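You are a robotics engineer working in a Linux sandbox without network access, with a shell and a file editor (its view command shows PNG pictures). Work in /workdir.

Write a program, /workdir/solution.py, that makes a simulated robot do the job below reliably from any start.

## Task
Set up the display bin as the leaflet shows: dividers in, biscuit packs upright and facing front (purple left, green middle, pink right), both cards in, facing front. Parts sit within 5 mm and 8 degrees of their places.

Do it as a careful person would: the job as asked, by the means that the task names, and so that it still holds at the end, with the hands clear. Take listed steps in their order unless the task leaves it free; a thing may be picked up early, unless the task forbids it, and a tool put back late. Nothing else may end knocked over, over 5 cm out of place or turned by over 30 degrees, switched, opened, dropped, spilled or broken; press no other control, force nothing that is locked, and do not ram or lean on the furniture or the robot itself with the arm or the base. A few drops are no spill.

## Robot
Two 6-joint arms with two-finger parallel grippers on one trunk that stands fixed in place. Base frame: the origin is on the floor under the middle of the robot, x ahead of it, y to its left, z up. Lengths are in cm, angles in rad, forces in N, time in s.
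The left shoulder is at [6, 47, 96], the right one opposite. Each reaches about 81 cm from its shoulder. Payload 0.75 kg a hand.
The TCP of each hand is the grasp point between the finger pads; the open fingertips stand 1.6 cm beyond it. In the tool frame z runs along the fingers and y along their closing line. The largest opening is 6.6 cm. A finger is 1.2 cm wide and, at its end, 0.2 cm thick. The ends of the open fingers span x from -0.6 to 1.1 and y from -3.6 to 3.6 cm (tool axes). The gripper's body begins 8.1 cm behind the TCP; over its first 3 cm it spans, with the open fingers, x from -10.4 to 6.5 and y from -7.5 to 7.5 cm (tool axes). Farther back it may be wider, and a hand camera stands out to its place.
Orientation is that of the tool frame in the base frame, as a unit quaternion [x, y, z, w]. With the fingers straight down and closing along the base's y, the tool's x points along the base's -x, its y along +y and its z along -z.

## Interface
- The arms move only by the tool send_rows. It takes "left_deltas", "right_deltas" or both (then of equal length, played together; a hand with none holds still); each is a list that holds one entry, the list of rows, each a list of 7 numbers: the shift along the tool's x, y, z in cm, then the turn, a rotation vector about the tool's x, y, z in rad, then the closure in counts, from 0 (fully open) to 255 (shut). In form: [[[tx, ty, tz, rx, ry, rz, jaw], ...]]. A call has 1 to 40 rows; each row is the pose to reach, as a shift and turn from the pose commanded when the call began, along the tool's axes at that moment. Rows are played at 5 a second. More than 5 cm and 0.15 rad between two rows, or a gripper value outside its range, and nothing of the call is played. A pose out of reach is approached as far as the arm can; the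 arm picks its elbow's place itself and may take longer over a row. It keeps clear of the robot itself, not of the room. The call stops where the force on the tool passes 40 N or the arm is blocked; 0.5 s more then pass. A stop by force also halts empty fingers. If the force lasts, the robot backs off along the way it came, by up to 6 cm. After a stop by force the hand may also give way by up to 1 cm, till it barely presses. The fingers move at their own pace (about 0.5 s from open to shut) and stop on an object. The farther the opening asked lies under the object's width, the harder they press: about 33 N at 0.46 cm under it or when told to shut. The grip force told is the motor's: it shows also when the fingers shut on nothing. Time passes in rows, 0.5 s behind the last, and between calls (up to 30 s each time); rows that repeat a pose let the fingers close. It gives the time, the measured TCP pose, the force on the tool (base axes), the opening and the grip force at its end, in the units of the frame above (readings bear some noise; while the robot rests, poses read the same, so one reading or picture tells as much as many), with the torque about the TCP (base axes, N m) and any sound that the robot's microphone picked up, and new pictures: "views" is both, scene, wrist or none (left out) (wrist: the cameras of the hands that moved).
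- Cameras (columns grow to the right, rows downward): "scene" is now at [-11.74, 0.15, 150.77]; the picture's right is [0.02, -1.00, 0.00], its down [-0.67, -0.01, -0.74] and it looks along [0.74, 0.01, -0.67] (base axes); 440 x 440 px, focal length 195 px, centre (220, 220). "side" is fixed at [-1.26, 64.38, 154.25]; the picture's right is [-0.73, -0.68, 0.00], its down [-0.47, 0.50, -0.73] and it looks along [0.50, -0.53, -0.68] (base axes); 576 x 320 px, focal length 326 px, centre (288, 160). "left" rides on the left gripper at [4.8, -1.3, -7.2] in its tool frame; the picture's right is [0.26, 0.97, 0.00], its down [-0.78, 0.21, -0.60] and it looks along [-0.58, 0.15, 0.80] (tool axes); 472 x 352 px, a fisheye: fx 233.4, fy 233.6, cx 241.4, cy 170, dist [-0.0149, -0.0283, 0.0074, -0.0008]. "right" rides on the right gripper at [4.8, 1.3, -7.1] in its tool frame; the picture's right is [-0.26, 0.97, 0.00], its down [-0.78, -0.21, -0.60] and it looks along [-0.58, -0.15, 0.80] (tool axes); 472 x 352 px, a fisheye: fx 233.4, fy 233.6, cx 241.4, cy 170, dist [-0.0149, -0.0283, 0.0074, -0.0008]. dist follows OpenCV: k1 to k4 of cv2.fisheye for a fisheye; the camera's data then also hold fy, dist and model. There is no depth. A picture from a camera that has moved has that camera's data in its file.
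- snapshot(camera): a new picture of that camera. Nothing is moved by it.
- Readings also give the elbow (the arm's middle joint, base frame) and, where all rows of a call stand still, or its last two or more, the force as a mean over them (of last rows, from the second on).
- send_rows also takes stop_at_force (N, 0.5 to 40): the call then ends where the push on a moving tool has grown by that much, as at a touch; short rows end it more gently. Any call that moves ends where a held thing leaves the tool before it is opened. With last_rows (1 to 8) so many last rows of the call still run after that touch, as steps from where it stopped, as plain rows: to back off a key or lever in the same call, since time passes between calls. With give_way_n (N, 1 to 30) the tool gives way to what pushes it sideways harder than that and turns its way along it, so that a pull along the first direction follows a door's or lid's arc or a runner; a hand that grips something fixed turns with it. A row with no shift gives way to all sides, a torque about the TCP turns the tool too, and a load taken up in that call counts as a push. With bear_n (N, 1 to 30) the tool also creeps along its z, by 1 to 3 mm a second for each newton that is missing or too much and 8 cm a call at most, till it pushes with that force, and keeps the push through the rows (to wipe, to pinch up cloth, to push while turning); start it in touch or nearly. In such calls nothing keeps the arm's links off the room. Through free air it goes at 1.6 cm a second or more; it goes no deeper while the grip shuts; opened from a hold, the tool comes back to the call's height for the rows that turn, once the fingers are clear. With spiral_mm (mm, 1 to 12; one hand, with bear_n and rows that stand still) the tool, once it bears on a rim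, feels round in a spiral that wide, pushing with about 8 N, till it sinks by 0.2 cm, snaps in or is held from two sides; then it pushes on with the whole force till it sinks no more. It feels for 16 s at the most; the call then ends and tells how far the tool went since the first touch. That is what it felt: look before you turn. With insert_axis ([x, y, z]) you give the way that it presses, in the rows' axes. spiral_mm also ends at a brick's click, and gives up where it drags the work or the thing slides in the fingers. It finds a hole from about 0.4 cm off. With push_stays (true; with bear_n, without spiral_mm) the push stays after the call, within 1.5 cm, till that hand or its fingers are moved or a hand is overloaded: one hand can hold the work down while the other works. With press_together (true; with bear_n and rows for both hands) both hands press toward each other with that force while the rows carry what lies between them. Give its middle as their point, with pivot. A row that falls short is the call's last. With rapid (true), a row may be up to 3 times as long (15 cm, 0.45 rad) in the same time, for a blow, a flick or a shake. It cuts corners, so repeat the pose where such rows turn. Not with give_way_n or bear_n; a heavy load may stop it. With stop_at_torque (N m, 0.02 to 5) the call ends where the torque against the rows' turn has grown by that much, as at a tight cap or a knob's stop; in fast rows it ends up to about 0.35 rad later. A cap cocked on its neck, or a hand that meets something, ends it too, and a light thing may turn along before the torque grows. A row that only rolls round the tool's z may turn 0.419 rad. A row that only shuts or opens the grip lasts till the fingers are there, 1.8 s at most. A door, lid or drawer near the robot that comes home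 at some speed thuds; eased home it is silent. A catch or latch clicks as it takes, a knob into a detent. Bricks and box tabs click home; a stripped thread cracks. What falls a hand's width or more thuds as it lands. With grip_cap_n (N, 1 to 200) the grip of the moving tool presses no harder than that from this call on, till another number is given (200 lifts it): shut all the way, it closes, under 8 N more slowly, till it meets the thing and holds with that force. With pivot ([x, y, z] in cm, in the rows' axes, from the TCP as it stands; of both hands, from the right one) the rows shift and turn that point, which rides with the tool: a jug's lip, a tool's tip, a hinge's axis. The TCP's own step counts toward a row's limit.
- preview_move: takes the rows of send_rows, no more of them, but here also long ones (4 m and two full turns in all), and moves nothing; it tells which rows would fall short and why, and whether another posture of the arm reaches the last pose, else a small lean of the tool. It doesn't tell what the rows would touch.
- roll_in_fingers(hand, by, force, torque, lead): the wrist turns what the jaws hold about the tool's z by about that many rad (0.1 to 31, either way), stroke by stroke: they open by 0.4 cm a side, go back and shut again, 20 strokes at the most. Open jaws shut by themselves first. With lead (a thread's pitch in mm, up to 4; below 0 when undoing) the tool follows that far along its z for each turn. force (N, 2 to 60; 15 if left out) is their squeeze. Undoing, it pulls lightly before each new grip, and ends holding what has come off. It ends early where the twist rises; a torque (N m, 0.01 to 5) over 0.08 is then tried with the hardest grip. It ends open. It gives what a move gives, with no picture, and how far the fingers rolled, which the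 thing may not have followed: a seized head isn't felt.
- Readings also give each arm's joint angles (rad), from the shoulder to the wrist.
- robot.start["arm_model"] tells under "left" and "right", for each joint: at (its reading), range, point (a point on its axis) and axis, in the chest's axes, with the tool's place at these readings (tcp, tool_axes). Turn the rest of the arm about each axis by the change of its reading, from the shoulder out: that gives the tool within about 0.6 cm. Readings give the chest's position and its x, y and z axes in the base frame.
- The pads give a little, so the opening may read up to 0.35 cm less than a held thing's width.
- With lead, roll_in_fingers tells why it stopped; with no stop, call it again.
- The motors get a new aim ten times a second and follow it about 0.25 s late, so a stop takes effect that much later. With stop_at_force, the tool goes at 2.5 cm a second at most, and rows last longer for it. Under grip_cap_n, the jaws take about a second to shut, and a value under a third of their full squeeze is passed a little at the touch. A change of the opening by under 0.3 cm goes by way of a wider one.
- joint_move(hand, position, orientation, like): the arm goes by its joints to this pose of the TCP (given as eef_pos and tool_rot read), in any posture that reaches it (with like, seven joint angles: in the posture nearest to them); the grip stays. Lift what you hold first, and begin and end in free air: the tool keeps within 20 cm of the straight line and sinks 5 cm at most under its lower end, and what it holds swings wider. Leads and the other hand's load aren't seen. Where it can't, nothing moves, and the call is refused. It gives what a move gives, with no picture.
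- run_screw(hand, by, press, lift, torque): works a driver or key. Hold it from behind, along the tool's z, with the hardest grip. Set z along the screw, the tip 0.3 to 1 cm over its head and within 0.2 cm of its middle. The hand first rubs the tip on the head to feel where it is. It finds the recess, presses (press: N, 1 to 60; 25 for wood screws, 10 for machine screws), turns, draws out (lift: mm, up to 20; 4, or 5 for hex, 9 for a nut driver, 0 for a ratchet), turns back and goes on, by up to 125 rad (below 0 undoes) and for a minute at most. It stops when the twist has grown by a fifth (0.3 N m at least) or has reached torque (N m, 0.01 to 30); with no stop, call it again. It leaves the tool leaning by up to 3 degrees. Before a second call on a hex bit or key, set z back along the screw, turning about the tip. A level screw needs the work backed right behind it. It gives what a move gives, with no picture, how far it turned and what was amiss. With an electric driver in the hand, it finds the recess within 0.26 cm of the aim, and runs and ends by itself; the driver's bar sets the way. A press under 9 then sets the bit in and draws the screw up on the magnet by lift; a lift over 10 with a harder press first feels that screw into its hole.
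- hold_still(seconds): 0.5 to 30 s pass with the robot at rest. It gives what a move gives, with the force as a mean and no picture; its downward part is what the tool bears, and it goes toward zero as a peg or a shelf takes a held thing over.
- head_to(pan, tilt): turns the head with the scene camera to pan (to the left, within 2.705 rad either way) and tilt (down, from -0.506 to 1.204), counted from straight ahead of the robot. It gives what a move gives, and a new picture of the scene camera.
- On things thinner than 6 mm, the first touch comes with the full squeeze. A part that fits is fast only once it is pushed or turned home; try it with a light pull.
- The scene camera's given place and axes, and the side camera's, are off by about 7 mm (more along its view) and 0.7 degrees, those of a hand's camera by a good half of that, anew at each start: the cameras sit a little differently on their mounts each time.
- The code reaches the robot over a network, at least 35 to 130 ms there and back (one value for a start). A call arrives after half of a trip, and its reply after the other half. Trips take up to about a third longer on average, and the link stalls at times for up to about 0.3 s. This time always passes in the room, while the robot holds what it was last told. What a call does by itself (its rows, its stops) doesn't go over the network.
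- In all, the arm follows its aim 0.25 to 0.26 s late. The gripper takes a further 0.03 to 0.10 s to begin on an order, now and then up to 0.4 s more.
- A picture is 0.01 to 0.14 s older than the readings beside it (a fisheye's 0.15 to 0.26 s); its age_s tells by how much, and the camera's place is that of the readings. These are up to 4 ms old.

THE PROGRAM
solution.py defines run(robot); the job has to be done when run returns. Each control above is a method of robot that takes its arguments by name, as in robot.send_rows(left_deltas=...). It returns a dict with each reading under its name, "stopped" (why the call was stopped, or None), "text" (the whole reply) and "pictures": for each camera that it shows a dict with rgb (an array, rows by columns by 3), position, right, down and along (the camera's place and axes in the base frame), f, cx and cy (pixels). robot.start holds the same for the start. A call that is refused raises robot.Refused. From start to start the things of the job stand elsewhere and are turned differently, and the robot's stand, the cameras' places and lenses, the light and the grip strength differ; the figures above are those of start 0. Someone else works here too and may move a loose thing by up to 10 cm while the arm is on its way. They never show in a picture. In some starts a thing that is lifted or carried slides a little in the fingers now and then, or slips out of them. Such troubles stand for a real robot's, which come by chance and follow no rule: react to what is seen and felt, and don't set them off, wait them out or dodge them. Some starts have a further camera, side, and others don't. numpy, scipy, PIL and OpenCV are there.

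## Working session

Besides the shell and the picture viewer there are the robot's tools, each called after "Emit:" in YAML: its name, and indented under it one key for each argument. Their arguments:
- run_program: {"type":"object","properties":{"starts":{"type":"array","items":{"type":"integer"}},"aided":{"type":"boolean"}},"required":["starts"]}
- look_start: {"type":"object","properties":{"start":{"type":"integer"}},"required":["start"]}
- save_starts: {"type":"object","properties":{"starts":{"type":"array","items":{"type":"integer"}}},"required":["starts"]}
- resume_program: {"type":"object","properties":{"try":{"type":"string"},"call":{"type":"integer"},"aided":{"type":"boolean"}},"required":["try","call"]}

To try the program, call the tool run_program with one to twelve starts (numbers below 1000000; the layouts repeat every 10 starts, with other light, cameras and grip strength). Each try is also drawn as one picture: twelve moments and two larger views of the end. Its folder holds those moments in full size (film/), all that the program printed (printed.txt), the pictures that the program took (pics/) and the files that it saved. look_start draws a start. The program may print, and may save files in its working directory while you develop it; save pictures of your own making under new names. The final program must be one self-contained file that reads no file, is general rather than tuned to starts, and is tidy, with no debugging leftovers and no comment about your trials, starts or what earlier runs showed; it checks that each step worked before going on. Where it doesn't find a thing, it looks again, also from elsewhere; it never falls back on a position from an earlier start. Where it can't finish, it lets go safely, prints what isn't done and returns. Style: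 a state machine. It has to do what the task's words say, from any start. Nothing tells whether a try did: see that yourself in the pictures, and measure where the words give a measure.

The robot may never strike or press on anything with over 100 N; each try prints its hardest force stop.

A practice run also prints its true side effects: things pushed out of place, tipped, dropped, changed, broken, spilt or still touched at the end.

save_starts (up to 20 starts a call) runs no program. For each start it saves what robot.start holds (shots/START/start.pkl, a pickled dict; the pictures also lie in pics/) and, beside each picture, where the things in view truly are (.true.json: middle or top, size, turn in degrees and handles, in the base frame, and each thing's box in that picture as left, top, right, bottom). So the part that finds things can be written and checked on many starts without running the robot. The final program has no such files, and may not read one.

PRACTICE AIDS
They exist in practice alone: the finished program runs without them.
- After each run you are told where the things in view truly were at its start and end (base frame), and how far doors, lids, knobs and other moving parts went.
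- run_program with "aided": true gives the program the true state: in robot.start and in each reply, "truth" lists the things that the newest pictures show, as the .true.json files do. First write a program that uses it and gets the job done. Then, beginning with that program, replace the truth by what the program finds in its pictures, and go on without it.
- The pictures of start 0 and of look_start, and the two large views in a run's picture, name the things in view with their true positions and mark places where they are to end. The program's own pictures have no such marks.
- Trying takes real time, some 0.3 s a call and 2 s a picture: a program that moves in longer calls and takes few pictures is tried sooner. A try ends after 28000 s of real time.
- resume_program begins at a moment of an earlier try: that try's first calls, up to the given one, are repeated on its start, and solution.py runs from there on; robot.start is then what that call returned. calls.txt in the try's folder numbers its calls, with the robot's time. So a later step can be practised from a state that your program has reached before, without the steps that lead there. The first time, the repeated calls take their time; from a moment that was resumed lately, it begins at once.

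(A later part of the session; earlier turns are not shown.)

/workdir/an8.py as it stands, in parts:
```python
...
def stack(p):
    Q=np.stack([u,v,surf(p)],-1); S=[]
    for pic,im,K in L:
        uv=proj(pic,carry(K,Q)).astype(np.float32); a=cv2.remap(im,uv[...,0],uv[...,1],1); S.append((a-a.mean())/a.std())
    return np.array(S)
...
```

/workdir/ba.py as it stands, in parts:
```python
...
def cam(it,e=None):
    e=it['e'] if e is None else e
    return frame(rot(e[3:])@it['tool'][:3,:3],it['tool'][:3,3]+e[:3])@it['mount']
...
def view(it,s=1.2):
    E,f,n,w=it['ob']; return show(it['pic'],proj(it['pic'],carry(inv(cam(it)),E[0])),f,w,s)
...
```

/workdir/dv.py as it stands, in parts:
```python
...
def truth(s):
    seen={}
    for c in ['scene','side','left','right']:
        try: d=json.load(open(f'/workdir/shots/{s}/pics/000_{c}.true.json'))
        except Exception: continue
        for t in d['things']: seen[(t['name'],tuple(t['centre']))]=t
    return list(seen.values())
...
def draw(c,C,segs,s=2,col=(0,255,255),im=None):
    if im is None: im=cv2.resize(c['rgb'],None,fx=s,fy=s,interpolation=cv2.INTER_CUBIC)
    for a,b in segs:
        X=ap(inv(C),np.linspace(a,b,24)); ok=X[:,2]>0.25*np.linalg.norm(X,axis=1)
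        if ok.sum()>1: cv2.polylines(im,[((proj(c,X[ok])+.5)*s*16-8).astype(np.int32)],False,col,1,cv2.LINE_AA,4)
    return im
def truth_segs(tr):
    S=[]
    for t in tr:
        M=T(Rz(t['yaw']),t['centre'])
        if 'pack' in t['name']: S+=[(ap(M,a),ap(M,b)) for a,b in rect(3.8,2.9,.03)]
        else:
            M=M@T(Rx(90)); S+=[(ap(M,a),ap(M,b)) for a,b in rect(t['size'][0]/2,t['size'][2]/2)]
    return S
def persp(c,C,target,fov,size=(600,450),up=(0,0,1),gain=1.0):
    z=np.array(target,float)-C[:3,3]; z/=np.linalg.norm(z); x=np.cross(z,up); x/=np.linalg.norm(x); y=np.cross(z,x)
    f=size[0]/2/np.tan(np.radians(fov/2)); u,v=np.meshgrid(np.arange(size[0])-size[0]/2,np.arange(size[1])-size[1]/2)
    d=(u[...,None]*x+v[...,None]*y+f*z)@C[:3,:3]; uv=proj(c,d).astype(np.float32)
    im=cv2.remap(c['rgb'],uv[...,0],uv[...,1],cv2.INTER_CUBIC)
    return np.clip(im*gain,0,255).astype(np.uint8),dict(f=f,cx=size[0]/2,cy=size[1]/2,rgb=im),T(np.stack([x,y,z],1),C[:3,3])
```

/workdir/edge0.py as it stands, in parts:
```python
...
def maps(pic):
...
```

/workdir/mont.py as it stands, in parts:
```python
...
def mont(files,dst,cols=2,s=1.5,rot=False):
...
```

```bash
cd /workdir
cat > src/a_geom.py <<'EOF'
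"""Sets up the biscuit display bin: dividers, fifteen packs, price ticket and header card.

Lengths are in cm. Poses are 4x4 matrices in the base frame. A part's own frame has x along
its length, y toward its top edge and z out of its face.
"""
import itertools

import cv2
import numpy as np
from scipy.spatial import ConvexHull
from scipy.spatial.transform import Rotation


class Trouble(Exception):
    """A step did not work out."""


# ---------------------------------------------------------------- frames


def rot(vector):
    return cv2.Rodrigues(np.asarray(vector, float))[0]


def rotvec(R):
    return Rotation.from_matrix(R).as_rotvec()


def frame(R=None, p=None):
    M = np.eye(4)
    if R is not None:
        M[:3, :3] = R
    if p is not None:
        M[:3, 3] = p
    return M


def shift(x=0.0, y=0.0, z=0.0):
    return frame(p=(x, y, z))


def turn(axis, degrees):
    return frame(rot(np.eye(3)["xyz".index(axis)] * np.radians(degrees)))


def flat(x, y, z, degrees):
    return shift(x, y, z) @ turn("z", degrees)


def inv(M):
    return frame(M[:3, :3].T, -M[:3, :3].T @ M[:3, 3])


def carry(M, points):
    return np.asarray(points, float) @ M[:3, :3].T + M[:3, 3]


def from_six(v):
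    return frame(rot(v[3:6]), v[:3])


def to_six(M):
    return np.r_[M[:3, 3], rotvec(M[:3, :3])]


def blend(A, B, part):
    return A @ from_six(to_six(inv(A) @ B) * part)


def apart(A, B):
    """Distance in cm and angle in degrees between two poses."""
    step = to_six(inv(A) @ B)
    return np.linalg.norm(step[:3]), np.degrees(np.linalg.norm(step[3:]))


def unit(v):
    v = np.asarray(v, float)
    return v / (np.linalg.norm(v, axis=-1, keepdims=True) + 1e-12)


def heading(M):
    """Turn of a frame's x axis about the vertical, in degrees."""
    return float(np.degrees(np.arctan2(M[1, 0], M[0, 0])))


def wrap(degrees):
    return (degrees + 180.0) % 360.0 - 180.0


def spread(cm, degrees):
    """Six standard deviations from those of the shifts and those of the turns."""
    return np.r_[np.broadcast_to(cm, 3), np.radians(np.broadcast_to(degrees, 3))]


def grid(*axes):
    return np.array(list(itertools.product(*axes)), float)


class Solids:
    """A set of convex solids, each the points with normal . point <= offset for eight planes."""

    def __init__(self, normals=None, offsets=None):
        self.normals = np.zeros((0, 8, 3)) if normals is None else np.asarray(normals, float)
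        self.offsets = np.zeros((0, 8)) if offsets is None else np.asarray(offsets, float)

    @staticmethod
    def box(low, high, bevels=()):
        """A box, with up to two more planes given as (normal, point)."""
        planes = [(n, high) for n in np.eye(3)] + [(-n, low) for n in np.eye(3)] + [(unit(n), p) for n, p in bevels]
        planes += planes[:8 - len(planes)]
        return Solids([[n for n, _ in planes]], [[np.dot(n, p) for n, p in planes]])

    def __add__(self, other):
        return Solids(np.concatenate([self.normals, other.normals]), np.concatenate([self.offsets, other.offsets]))

    def at(self, pose):
        normals = self.normals @ pose[:3, :3].T
        return Solids(normals, self.offsets + normals @ pose[:3, 3])

    def heights(self, points):
        return (points @ self.normals.reshape(-1, 3).T).reshape(len(points), -1, 8) - self.offsets

    def clearance(self, points):
        """The least distance of the points from the solids; below zero inside one."""
        return self.heights(points).max(2).min() if len(self.offsets) else np.inf

    def hide(self, points, eye):
        """Which of the points cannot be seen from the eye."""
        if not len(self.offsets) or not len(points):
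            return np.zeros(len(points), bool)
        near = self.heights(points) + 0.04
        slope = self.heights(eye[None]) + 0.04 - near
        crossing = -near / np.where(np.abs(slope) < 1e-9, 1e-9, slope)
        enter = np.where(slope < -1e-9, crossing, 0).max(2).clip(0)
        leave = np.where(slope >= -1e-9, crossing, 1).min(2).clip(None, 1)
        return (enter < leave).any(1)


EOF
cat > src/b_arm.py <<'EOF'
# ---------------------------------------------------------------- arms

UPPER_ARM, FOREARM, HAND, CRANK = 30.594, 30.0, 19.97, np.arctan(0.2)
LOWEST = np.array([-2.9, -1.2, 0.45, -2.7, 0.3, -2.95])
HIGHEST = np.array([2.9, 1.17, 2.7, 2.7, 2.1, 2.95])
WIDEST = 6.6
# How far the true arm may differ from its readings: joint zeros, joint sag, foot, hand, hand's tilt.
ERROR_SIZES = np.r_[np.radians([1.2, 0.5, 0.5, 3.0, 3.0, 3.0]), np.radians([0.3, 0.2, 0.15, 0.15]),
                    spread(0.4, 0.25), spread(0.1, 0.15), np.radians([0.3, 0.3, 0.3])]


def finger_hulls(width):
    """Corner points of the convex pieces of both fingers, in the tool frame."""
    tip = [(-0.15, 0, 1.65), (0.8, 0, 1.65), (0.8, 0.27, 1.65), (-0.15, 0.27, 1.65), (1.65, 1.95, -2.5),
           (1.65, 0.4, -2.5), (-3.0, 0.72, -6.1), (-3.0, 2.6, -6.1), (1.0, 0.72, -6.1), (1.0, 2.6, -6.1)]
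    root = [(1.6, 0.4, -2.4), (1.6, 2.0, -2.4), (2.3, 0.45, -3.7), (2.3, 2.2, -3.7), (2.45, 0.5, -4.7),
            (2.45, 2.4, -4.7), (1.5, 0.5, -7.0), (1.5, 3.0, -7.0), (-2.9, 0.7, -7.0), (-2.9, 3.0, -7.0)]
    return [(np.array(piece) + [0, width / 2, 0]) * [1, side, 1] for side in (1, -1) for piece in (tip, root)]


class Arm:
    """One arm: its kinematics, what is known of its errors, and its moves."""

    def __init__(self, robot, side):
        self.robot, self.side = robot, side
        self.sign = 1.0 if side == "left" else -1.0
        start = robot.start
        self.shoulder = np.add(start["arm_model"][side]["point"][1], np.round(start["chest position"], 1))
        self.error = np.zeros(len(ERROR_SIZES))
        self.aim = None
        self.way = np.zeros(6)
        self.opening = WIDEST
        self.note(start)
        self.goal = self.q
        picture = start["pictures"][side]
        axes = Rotation.from_matrix(np.stack([picture[key] for key in ("right", "down", "along")], 1))
        self.mount = inv(self.read_pose(self.q)) @ frame(axes.as_matrix(), picture["position"])

    def note(self, reply):
        R = Rotation.from_quat(reply[self.side + "_tool_rot"]).as_matrix()
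        self.q = self.solve(frame(R, reply[self.side + "_eef_pos"]))
        self.width = reply[self.side + "_width"]

    def links(self, q):
        """The frames of the turned shoulder, the forearm at the elbow, the wrist and the tool."""
        swung = frame(rot([0, 0, q[0]]), self.shoulder)
        elbow = swung @ frame(rot([0, q[1], 0])) @ frame(rot([0, q[2], 0]), [6.0, 0, 30.0])
        wrist = elbow @ frame(rot([0, 0, q[3]]), [0, 0, FOREARM]) @ frame(rot([0, q[4], 0]))
        return swung, elbow, wrist, wrist @ frame(rot([0, 0, q[5]]), [0, 0, HAND])

    def read_pose(self, q):
        return self.links(q)[3]

    def solve(self, pose):
        """The joint angles at which the motors read this pose."""
        x, y, z = pose[:3, 3] - HAND * pose[:3, 2] - self.shoulder
        bend = np.arccos(np.clip((x * x + y * y + z * z - UPPER_ARM ** 2 - FOREARM ** 2)
                                 / (2 * UPPER_ARM * FOREARM), -1, 1))
        swing = np.arctan2(y, x)
        lean = np.arctan2(np.hypot(x, y), z) - np.arctan2(FOREARM * np.sin(bend), UPPER_ARM + FOREARM * np.cos(bend))
        M = (rot([0, 0, swing]) @ rot([0, lean + bend, 0])).T @ pose[:3, :3]
        return np.array([swing, lean - CRANK, bend + CRANK, np.arctan2(M[1, 2], M[0, 2]),
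                         np.arccos(np.clip(M[2, 2], -1, 1)), np.arctan2(M[2, 1], -M[2, 0])])

    def loads(self, q):
        """Gravity's share on the shoulder, the elbow and the two first wrist joints."""
        swung, elbow, wrist, _ = self.links(q)
        hand = np.cross(wrist[:3, 2], [0, 0, -1.0])
        out = swung[:3, 0]
        shoulder = 0.02 * (elbow[:3, 3] - self.shoulder) @ out + 0.42 * elbow[:3, 2] @ out + 0.09 * hand @ swung[:3, 1]
        return np.array([shoulder, hand @ swung[:3, 1], hand @ elbow[:3, 2], hand @ wrist[:3, 1]])

    def true_pose(self, q, error=None):
        e = (self.error if error is None else error) * ERROR_SIZES
        sag = np.r_[0, e[6:10] * (self.loads(q) - [0.8, 0.4, 0, 0.4]), 0]
        swung, _, _, tool = self.links(q + e[:6] + sag)
        foot = frame(p=self.shoulder)
        pose = foot @ from_six(e[10:16]) @ inv(foot) @ tool @ from_six(e[16:22])
        return frame(rot(swung[:3, :3] @ e[22:25]) @ pose[:3, :3], pose[:3, 3])

    @property
    def pose(self):
        return self.true_pose(self.q)

    def joints_for(self, pose, slack=0.0):
        """Joint angles that truly bring the tool to the pose, or None where it is out of reach."""
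        zeros = self.error[:6] * ERROR_SIZES[:6]
        aim = pose
        for _ in range(3):
            q = self.solve(aim) - zeros
            if (q < LOWEST - slack - 0.15).any() or (q > HIGHEST + slack + 0.15).any():
                return None
            miss = pose @ inv(self.true_pose(q))
            aim = miss @ aim
        q = self.solve(aim) - zeros
        inside = (q > LOWEST - slack).all() and (q < HIGHEST + slack).all()
        return q if inside else None

    def command(self, q, way):
        """The pose to ask for so that the joints, moving the given ways, come to rest at q."""
        load = self.loads(q)
        sag = np.array([0, 1 + 25 * load[0], 5.4 + 3.6 * load[1], 9.5 * load[2], 1 + 4.6 * load[3], 0])
        friction = np.array([1.7, 2.8 + 13.7 * load[0], 7.2 + 2.1 * load[1], 2.3, 3.0, 3.3])
        asked = q + (way * friction - sag) / 1000
        asked[1] = min(asked[1], 1.215)
        asked[2] = max(asked[2], 0.3)
        return self.read_pose(asked)

    def sync(self):
        """Makes the commanded pose known again; the hand has to be in free air."""
        aim = self.command(self.q, np.zeros(6))
        quaternion = Rotation.from_matrix(aim[:3, :3]).as_quat()
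        self.note(self.robot.joint_move(hand=self.side, position=aim[:3, 3].tolist(), orientation=quaternion.tolist()))
        self.aim, self.goal, self.way = aim, self.q, np.zeros(6)

    def send(self, aims, **options):
        """Plays commanded poses as rows. Returns whether all were played."""
        poses = []
        for aim in aims:
            last = poses[-1] if poses else self.aim
            cm, degrees = apart(last, aim)
            count = int(max(cm / 4.6, degrees / 8.0)) + 1
            poses += [blend(last, aim, (i + 1) / count) for i in range(count)]
        jaw = 255 * (1 - self.opening / WIDEST)
        while poses:
            rows = [to_six(inv(self.aim) @ pose) for pose in poses[:40]]
            count = next((i for i, row in enumerate(rows) if np.linalg.norm(row[3:]) > 2.0), len(rows))
            rows = [[*map(float, row), float(jaw)] for row in rows[:count]]
            reply = self.robot.send_rows(**{self.side + "_deltas": [rows]}, **options)
            self.note(reply)
            self.aim, poses = poses[count - 1], poses[count:]
            if reply["stopped"] or "out of reach" in reply["text"]:
                self.aim, self.goal, self.way = self.command(self.q, np.zeros(6)), self.q, np.zeros(6)
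                return False
        return True

    def follow(self, path, **options):
        """Moves through a list of joint angles, making up for the joints' sag and friction."""
        aims = []
        for q in path:
            self.way = np.clip(self.way + (q - self.goal) / 0.002, -1, 1)
            self.goal = q
            aims.append(self.command(q, self.way))
        return self.send(aims, **options)

    def joint_path(self, q, start=None):
        start = self.goal if start is None else start
        count = int(np.max(np.abs(q - start) * [16, 16, 12, 9, 9, 8])) + 2
        parts = np.arange(1, count + 1) / count
        return [start + (q - start) * part for part in 0.5 * parts + 0.25 * (1 - np.cos(np.pi * parts))]

    def line_path(self, pose, step, start=None):
        start = self.true_pose(self.goal) if start is None else start
        cm, degrees = apart(start, pose)
        count = int(max(cm / step, degrees / (2.5 * step))) + 1
        path = [self.joints_for(blend(start, pose, (i + 1) / count), 0.04) for i in range(count)]
        if any(q is None for q in path):
            raise Trouble(f"the {self.side} hand cannot reach along its way")
        return path

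    def line(self, pose, step=1.5):
        return self.follow(self.line_path(pose, step))

    def miss(self, pose, points):
        """How far points that ride with the tool are from where they would be with the tool at the pose."""
        return np.linalg.norm(carry(self.pose, points) - carry(pose, points), axis=1).max()

    def settle(self, pose, tolerance, points=((0, 0, 1.0),), tries=5):
        """Corrects the hand's place by its readings."""
        q = self.joints_for(pose, 0.04)
        for _ in range(tries):
            if q is None or self.miss(pose, points) < tolerance:
                break
            left = q - self.q
            self.way = np.clip(left / 0.002, -1, 1)
            self.goal = q
            self.send([self.command(q + 0.3 * left, self.way)])
        return self.miss(pose, points)

    def grip(self, opening, force=None):
        self.opening = opening
        self.send([self.aim], **({} if force is None else {"grip_cap_n": force}))
        return self.width


EOF
cat > src/c_vision.py <<'EOF'
# ---------------------------------------------------------------- pictures

# Each kind of edge is a fall, from inside to outside, of one of these mixes of red, green and blue.
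KINDS = {
    "dark": lambda r, g, b: -np.sqrt(np.maximum(np.maximum(r, g), b)) / 4,
    "light": lambda r, g, b: np.sqrt((r + g + b) / 3) / 4,
    "grey": lambda r, g, b: 3 * (b - r) / (r + g + b),
    "white": lambda r, g, b: np.sqrt(np.minimum(np.minimum(r, g), b)) / 7,
    "purple": lambda r, g, b: 2.5 * (b - g) / (r + g + b),
    "green": lambda r, g, b: 2.5 * (g - r) / (r + g + b),
    "pink": lambda r, g, b: 3.5 * (b - g) / (r + g + b),
    "yellow": lambda r, g, b: 3 * (g - b - 1.2 * np.maximum(0, r - g)) / (r + g + b),
    "red": lambda r, g, b: 3 * (r - 2 * g + b) / (r + g + b),
}


def sample(image, uv):
    """Values of an image at any array of pixel positions."""
    points = np.asarray(uv, np.float32).reshape(-1, 2)
    padded = np.resize(points, (len(points) // 1000 + 1, 1000, 2))
    values = cv2.remap(image, padded, None, cv2.INTER_LINEAR, borderMode=cv2.BORDER_REPLICATE)
    return values.reshape(-1, *image.shape[2:])[:len(points)].reshape(*np.shape(uv)[:-1], *image.shape[2:])


class Edges:
    """Points on a thing's edges, with the edge's direction, the way inward and the edge's kind."""

    def __init__(self, points=(), along=(), inward=(), kinds=()):
        self.points, self.along, self.inward = (np.reshape(a, (-1, 3)).astype(float) for a in (points, along, inward))
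        self.kinds = np.asarray(kinds, "U8")

    @staticmethod
    def line(a, b, count, inward, kind):
        a, b = np.asarray(a, float), np.asarray(b, float)
        points = a + (b - a) * ((np.arange(count) + 0.5) / count)[:, None]
        return Edges(points, [unit(b - a)] * count, [unit(inward)] * count, [kind] * count)

    @staticmethod
    def join(parts):
        return Edges(*(np.concatenate(field) for field in zip(*(part.fields() for part in [Edges(), *parts]))))

    def fields(self):
        return self.points, self.along, self.inward, self.kinds

    def __getitem__(self, keep):
        return Edges(*(field[keep] for field in self.fields()))

    def at(self, pose):
        R = pose[:3, :3]
        return Edges(carry(pose, self.points), self.along @ R.T, self.inward @ R.T, self.kinds)


class View:
    """A picture of a hand's camera, with the arm's state when it was taken."""

    def __init__(self, arm, picture):
        self.arm, self.q, self.width = arm, arm.q, arm.width
        self.focal = np.array([picture["f"], picture["fy"]])
        self.centre = np.array([picture["cx"], picture["cy"]])
        self.bend = np.r_[picture["dist"][::-1], 1.0]
        self.rgb = cv2.GaussianBlur(np.asarray(picture["rgb"], np.float32), (0, 0), 0.8) + 6
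        self.maps = {}
        self.frame = np.zeros(self.rgb.shape[:2], np.uint8)
        cv2.circle(self.frame, tuple(int(c) for c in self.centre), 230, 1, -1)
        self.frame[:3] = self.frame[-3:] = self.frame[:, :3] = self.frame[:, -3:] = 0
        self.refresh()

    def refresh(self):
        """Takes over the arm's newest calibration."""
        self.pose = self.arm.true_pose(self.q) @ self.arm.mount
        self.eye = self.pose[:3, 3]
        to_camera = inv(self.arm.mount)
        covered = np.zeros_like(self.frame)
        for piece in finger_hulls(self.width):
            for face in carry(to_camera, piece)[ConvexHull(piece).simplices]:
                outline = np.linspace(face, np.roll(face, 1, 0), 6).transpose(1, 0, 2)[::-1].reshape(-1, 3)
                cv2.fillPoly(covered, [self.project(outline).round().astype(np.int32)], 1)
        rim = self.project(carry(to_camera, np.linspace([-3.2, -14, -6.3], [-3.2, 14, -6.3], 20)))
        cv2.fillPoly(covered, [np.r_[rim, rim[::-1] + [0, 400]].round().astype(np.int32)], 1)
        self.free = (self.frame > cv2.dilate(covered, np.ones((5, 5), np.uint8))).astype(np.float32)

    def map(self, kind):
        if kind not in self.maps:
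            self.maps[kind] = KINDS[kind](*cv2.split(self.rgb))
        return self.maps[kind]

    def project(self, points):
        """Pixels of points given in the camera's frame."""
        radius = np.hypot(points[..., 0], points[..., 1]) + 1e-9
        angle = np.minimum(np.arctan2(radius, points[..., 2]), 1.5)
        scale = angle * np.polyval(self.bend, angle * angle) / radius
        return self.centre + self.focal * points[..., :2] * scale[..., None]

    def pixels(self, points):
        return self.project(carry(inv(self.pose), points))

    def rays(self, uv):
        xy = (uv - self.centre) / self.focal
        bent = np.linalg.norm(xy, axis=-1) + 1e-9
        angle = np.minimum(bent, 1.3)
        for _ in range(8):
            angle = np.minimum(bent / np.polyval(self.bend, angle * angle), 1.5)
        return np.concatenate([xy * (np.sin(angle) / bent)[..., None], np.cos(angle)[..., None]], -1)

    def match(self, edges, reach, free):
        """Seeks edges (in the camera's frame) across their direction, up to reach pixels away.

        Returns the normal of the plane of sight through each edge found, a weight for it,
        and which edges lie in the free part of the picture.
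        """
        uv = self.project(edges.points)
        tangent = unit(self.project(edges.points + 0.01 * edges.along) - uv)
        normal = tangent[:, ::-1] * [-1, 1]
        inside = ((self.project(edges.points + 0.01 * edges.inward) - uv) * normal).sum(1)
        normal *= np.where(inside > 0, -1, 1)[:, None]
        steps = np.arange(-reach - 1, reach + 1.01, 0.5)
        across = uv[:, None] + steps[:, None] * normal[:, None]
        probes = across[:, :, None] + np.array([-1.5, 0, 1.5])[:, None] * tangent[:, None, None]
        profile = np.zeros(across.shape[:2])
        for kind in set(edges.kinds):
            profile[edges.kinds == kind] = sample(self.map(kind), probes[edges.kinds == kind]).mean(2)
        fall, steps = profile[:, :-4] - profile[:, 4:], steps[2:-2]
        peak = (fall[:, 1:-1] >= fall[:, :-2]) & (fall[:, 1:-1] > fall[:, 2:]) & (sample(free, across[:, 3:-3]) > 0.99)
        merit = np.where(peak, fall[:, 1:-1] * np.exp(-(steps[1:-1] / reach) ** 2), -1)
        row, best = np.arange(len(uv)), merit.argmax(1)
        a, b, c = (fall[row, best + i] for i in range(3))
        offset = steps[best + 1] + 0.5 * np.clip(0.5 * (a - c) / np.minimum(a - 2 * b + c, -1e-9), -1, 1)
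        found = uv + offset[:, None] * normal
        seen = sample(free, uv) > 0.99
        planes = unit(np.cross(self.rays(found - tangent), self.rays(found + tangent)))
        return planes, np.clip(b / 0.25, 0, 1) * (merit[row, best] > 0.03) * seen, seen


class Fit:
    """Fits the edges of a shape to pictures.

    shape(eye, view) gives the edges that show from the eye, in the thing's frame. The pose
    starts from, and is held by the deviations sigma (along the thing's own axes) near, the guess.
    """

    def __init__(self, shape, views, guess, sigma, reaches=(8, 5, 3, 2.5), screens=None, own=False):
        self.pose = guess
        prior = np.diag(1 / np.asarray(sigma) ** 2)
        for reach in reaches:
            sights = [self.sight(shape, view, reach, screens, own) for view in views]
            points, eyes, planes, weights = (np.concatenate(field) for field in zip(*sights))
            scale = max(0.5, reach / 3.5)
            for _ in range(3):
                R, lines = self.pose[:3, :3], carry(self.pose, points) - eyes
                normals = planes * (views[0].focal[0] / np.linalg.norm(lines, axis=1))[:, None]
                misses = (lines * normals).sum(1)
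                J = np.c_[normals @ R, np.cross(points, normals @ R)]
                W = weights / (1 + (misses / scale) ** 2) ** 2 / (2 * scale) ** 2
                self.information, self.slope = J.T @ (J * W[:, None]), J.T @ (W * misses)
                pull = prior @ to_six(inv(guess) @ self.pose)
                step = -np.linalg.solve(self.information + prior, self.slope + pull)
                self.slope = self.slope + self.information @ step
                self.pose = self.pose @ from_six(step)
        self.count = len(points)
        self.hits = float((np.minimum(2 * weights, 1) * (np.abs(misses) < 1.2)).sum())
        self.score = self.hits / max(self.count, 1)
        self.sigma = np.sqrt(np.diag(np.linalg.inv(self.information + prior)))

    def sight(self, shape, view, reach, screens, own):
        camera = view.arm.mount if own else view.pose
        edges = shape(carry(inv(self.pose), camera[:3, 3]), view)
        if screens is not None:
            edges = edges[~screens.hide(carry(self.pose, edges.points), camera[:3, 3])]
        free = view.frame.astype(np.float32) if own else view.free
        planes, weights, seen = view.match(edges.at(inv(camera) @ self.pose), reach, free)
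        return edges.points[seen], np.tile(camera[:3, 3], (seen.sum(), 1)), planes[seen] @ camera[:3, :3].T, weights[seen]


def plan_view(view, height, low, high, scale):
    """The picture laid onto a level plane; rows run along x and columns along y.

    Returns the colours, where they are known, and the place of every pixel.
    """
    x, y = np.meshgrid(*(np.arange(a, b, 1 / scale) for a, b in zip(low, high)), indexing="ij")
    points = np.stack([x, y, np.full_like(x, height)], -1)
    uv = view.pixels(points).astype(np.float32)
    steep = unit(view.eye - points)[..., 2] > 0.4
    known = (cv2.remap(view.free, uv, None, cv2.INTER_LINEAR) > 0.99) & steep
    return cv2.remap(view.rgb, uv, None, cv2.INTER_LINEAR), known, points


EOF
```

```text
(no output)
```

```bash
cd /workdir && cat > an10.py <<'EOF'
from ba2 import *
A,P,B=pickle.load(open('ba3.pkl','rb')); ims=[]
tr=truth(0); print([(t['name'],t['centre'],t.get('size')) for t in tr if 'pack' not in t['name']])
def box(lo,hi):
    import itertools
    V=np.array(list(itertools.product(*zip(lo,hi)))); return [(V[i],V[j]) for i in range(8) for j in range(i) if bin(i^j).count('1')==1]
S=box([66.6,-41.4,74],[80.6,-29.4,76])+truth_segs([t for t in tr if 'pack' not in t['name']])
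for it in A:
    if it['run'][:3]=='004' and it['tag'].startswith('rack'):
        im,c,C=persp(it['pic'],cam(it),[73,-35.4,76.5],70 if it['tag']!='rack2' else 85,(620,440),gain=1.5)
        ims.append(draw(c,C,S,1))
mont(ims,'v/b.png',2,1)
EOF
python3 an10.py
```

```text
[('bin divider', [72.4, -35.4, 77.6], [17.8, 0.3, 6.2]), ('bin divider', [75.4, -35.4, 77.6], [17.8, 0.3, 6.2]), ('price ticket', [69.2, -35.5, 77.0], [8.5, 0.3, 5.0]), ('header card', [78.4, -35.4, 78.2], [16.0, 0.3, 7.5])]
```

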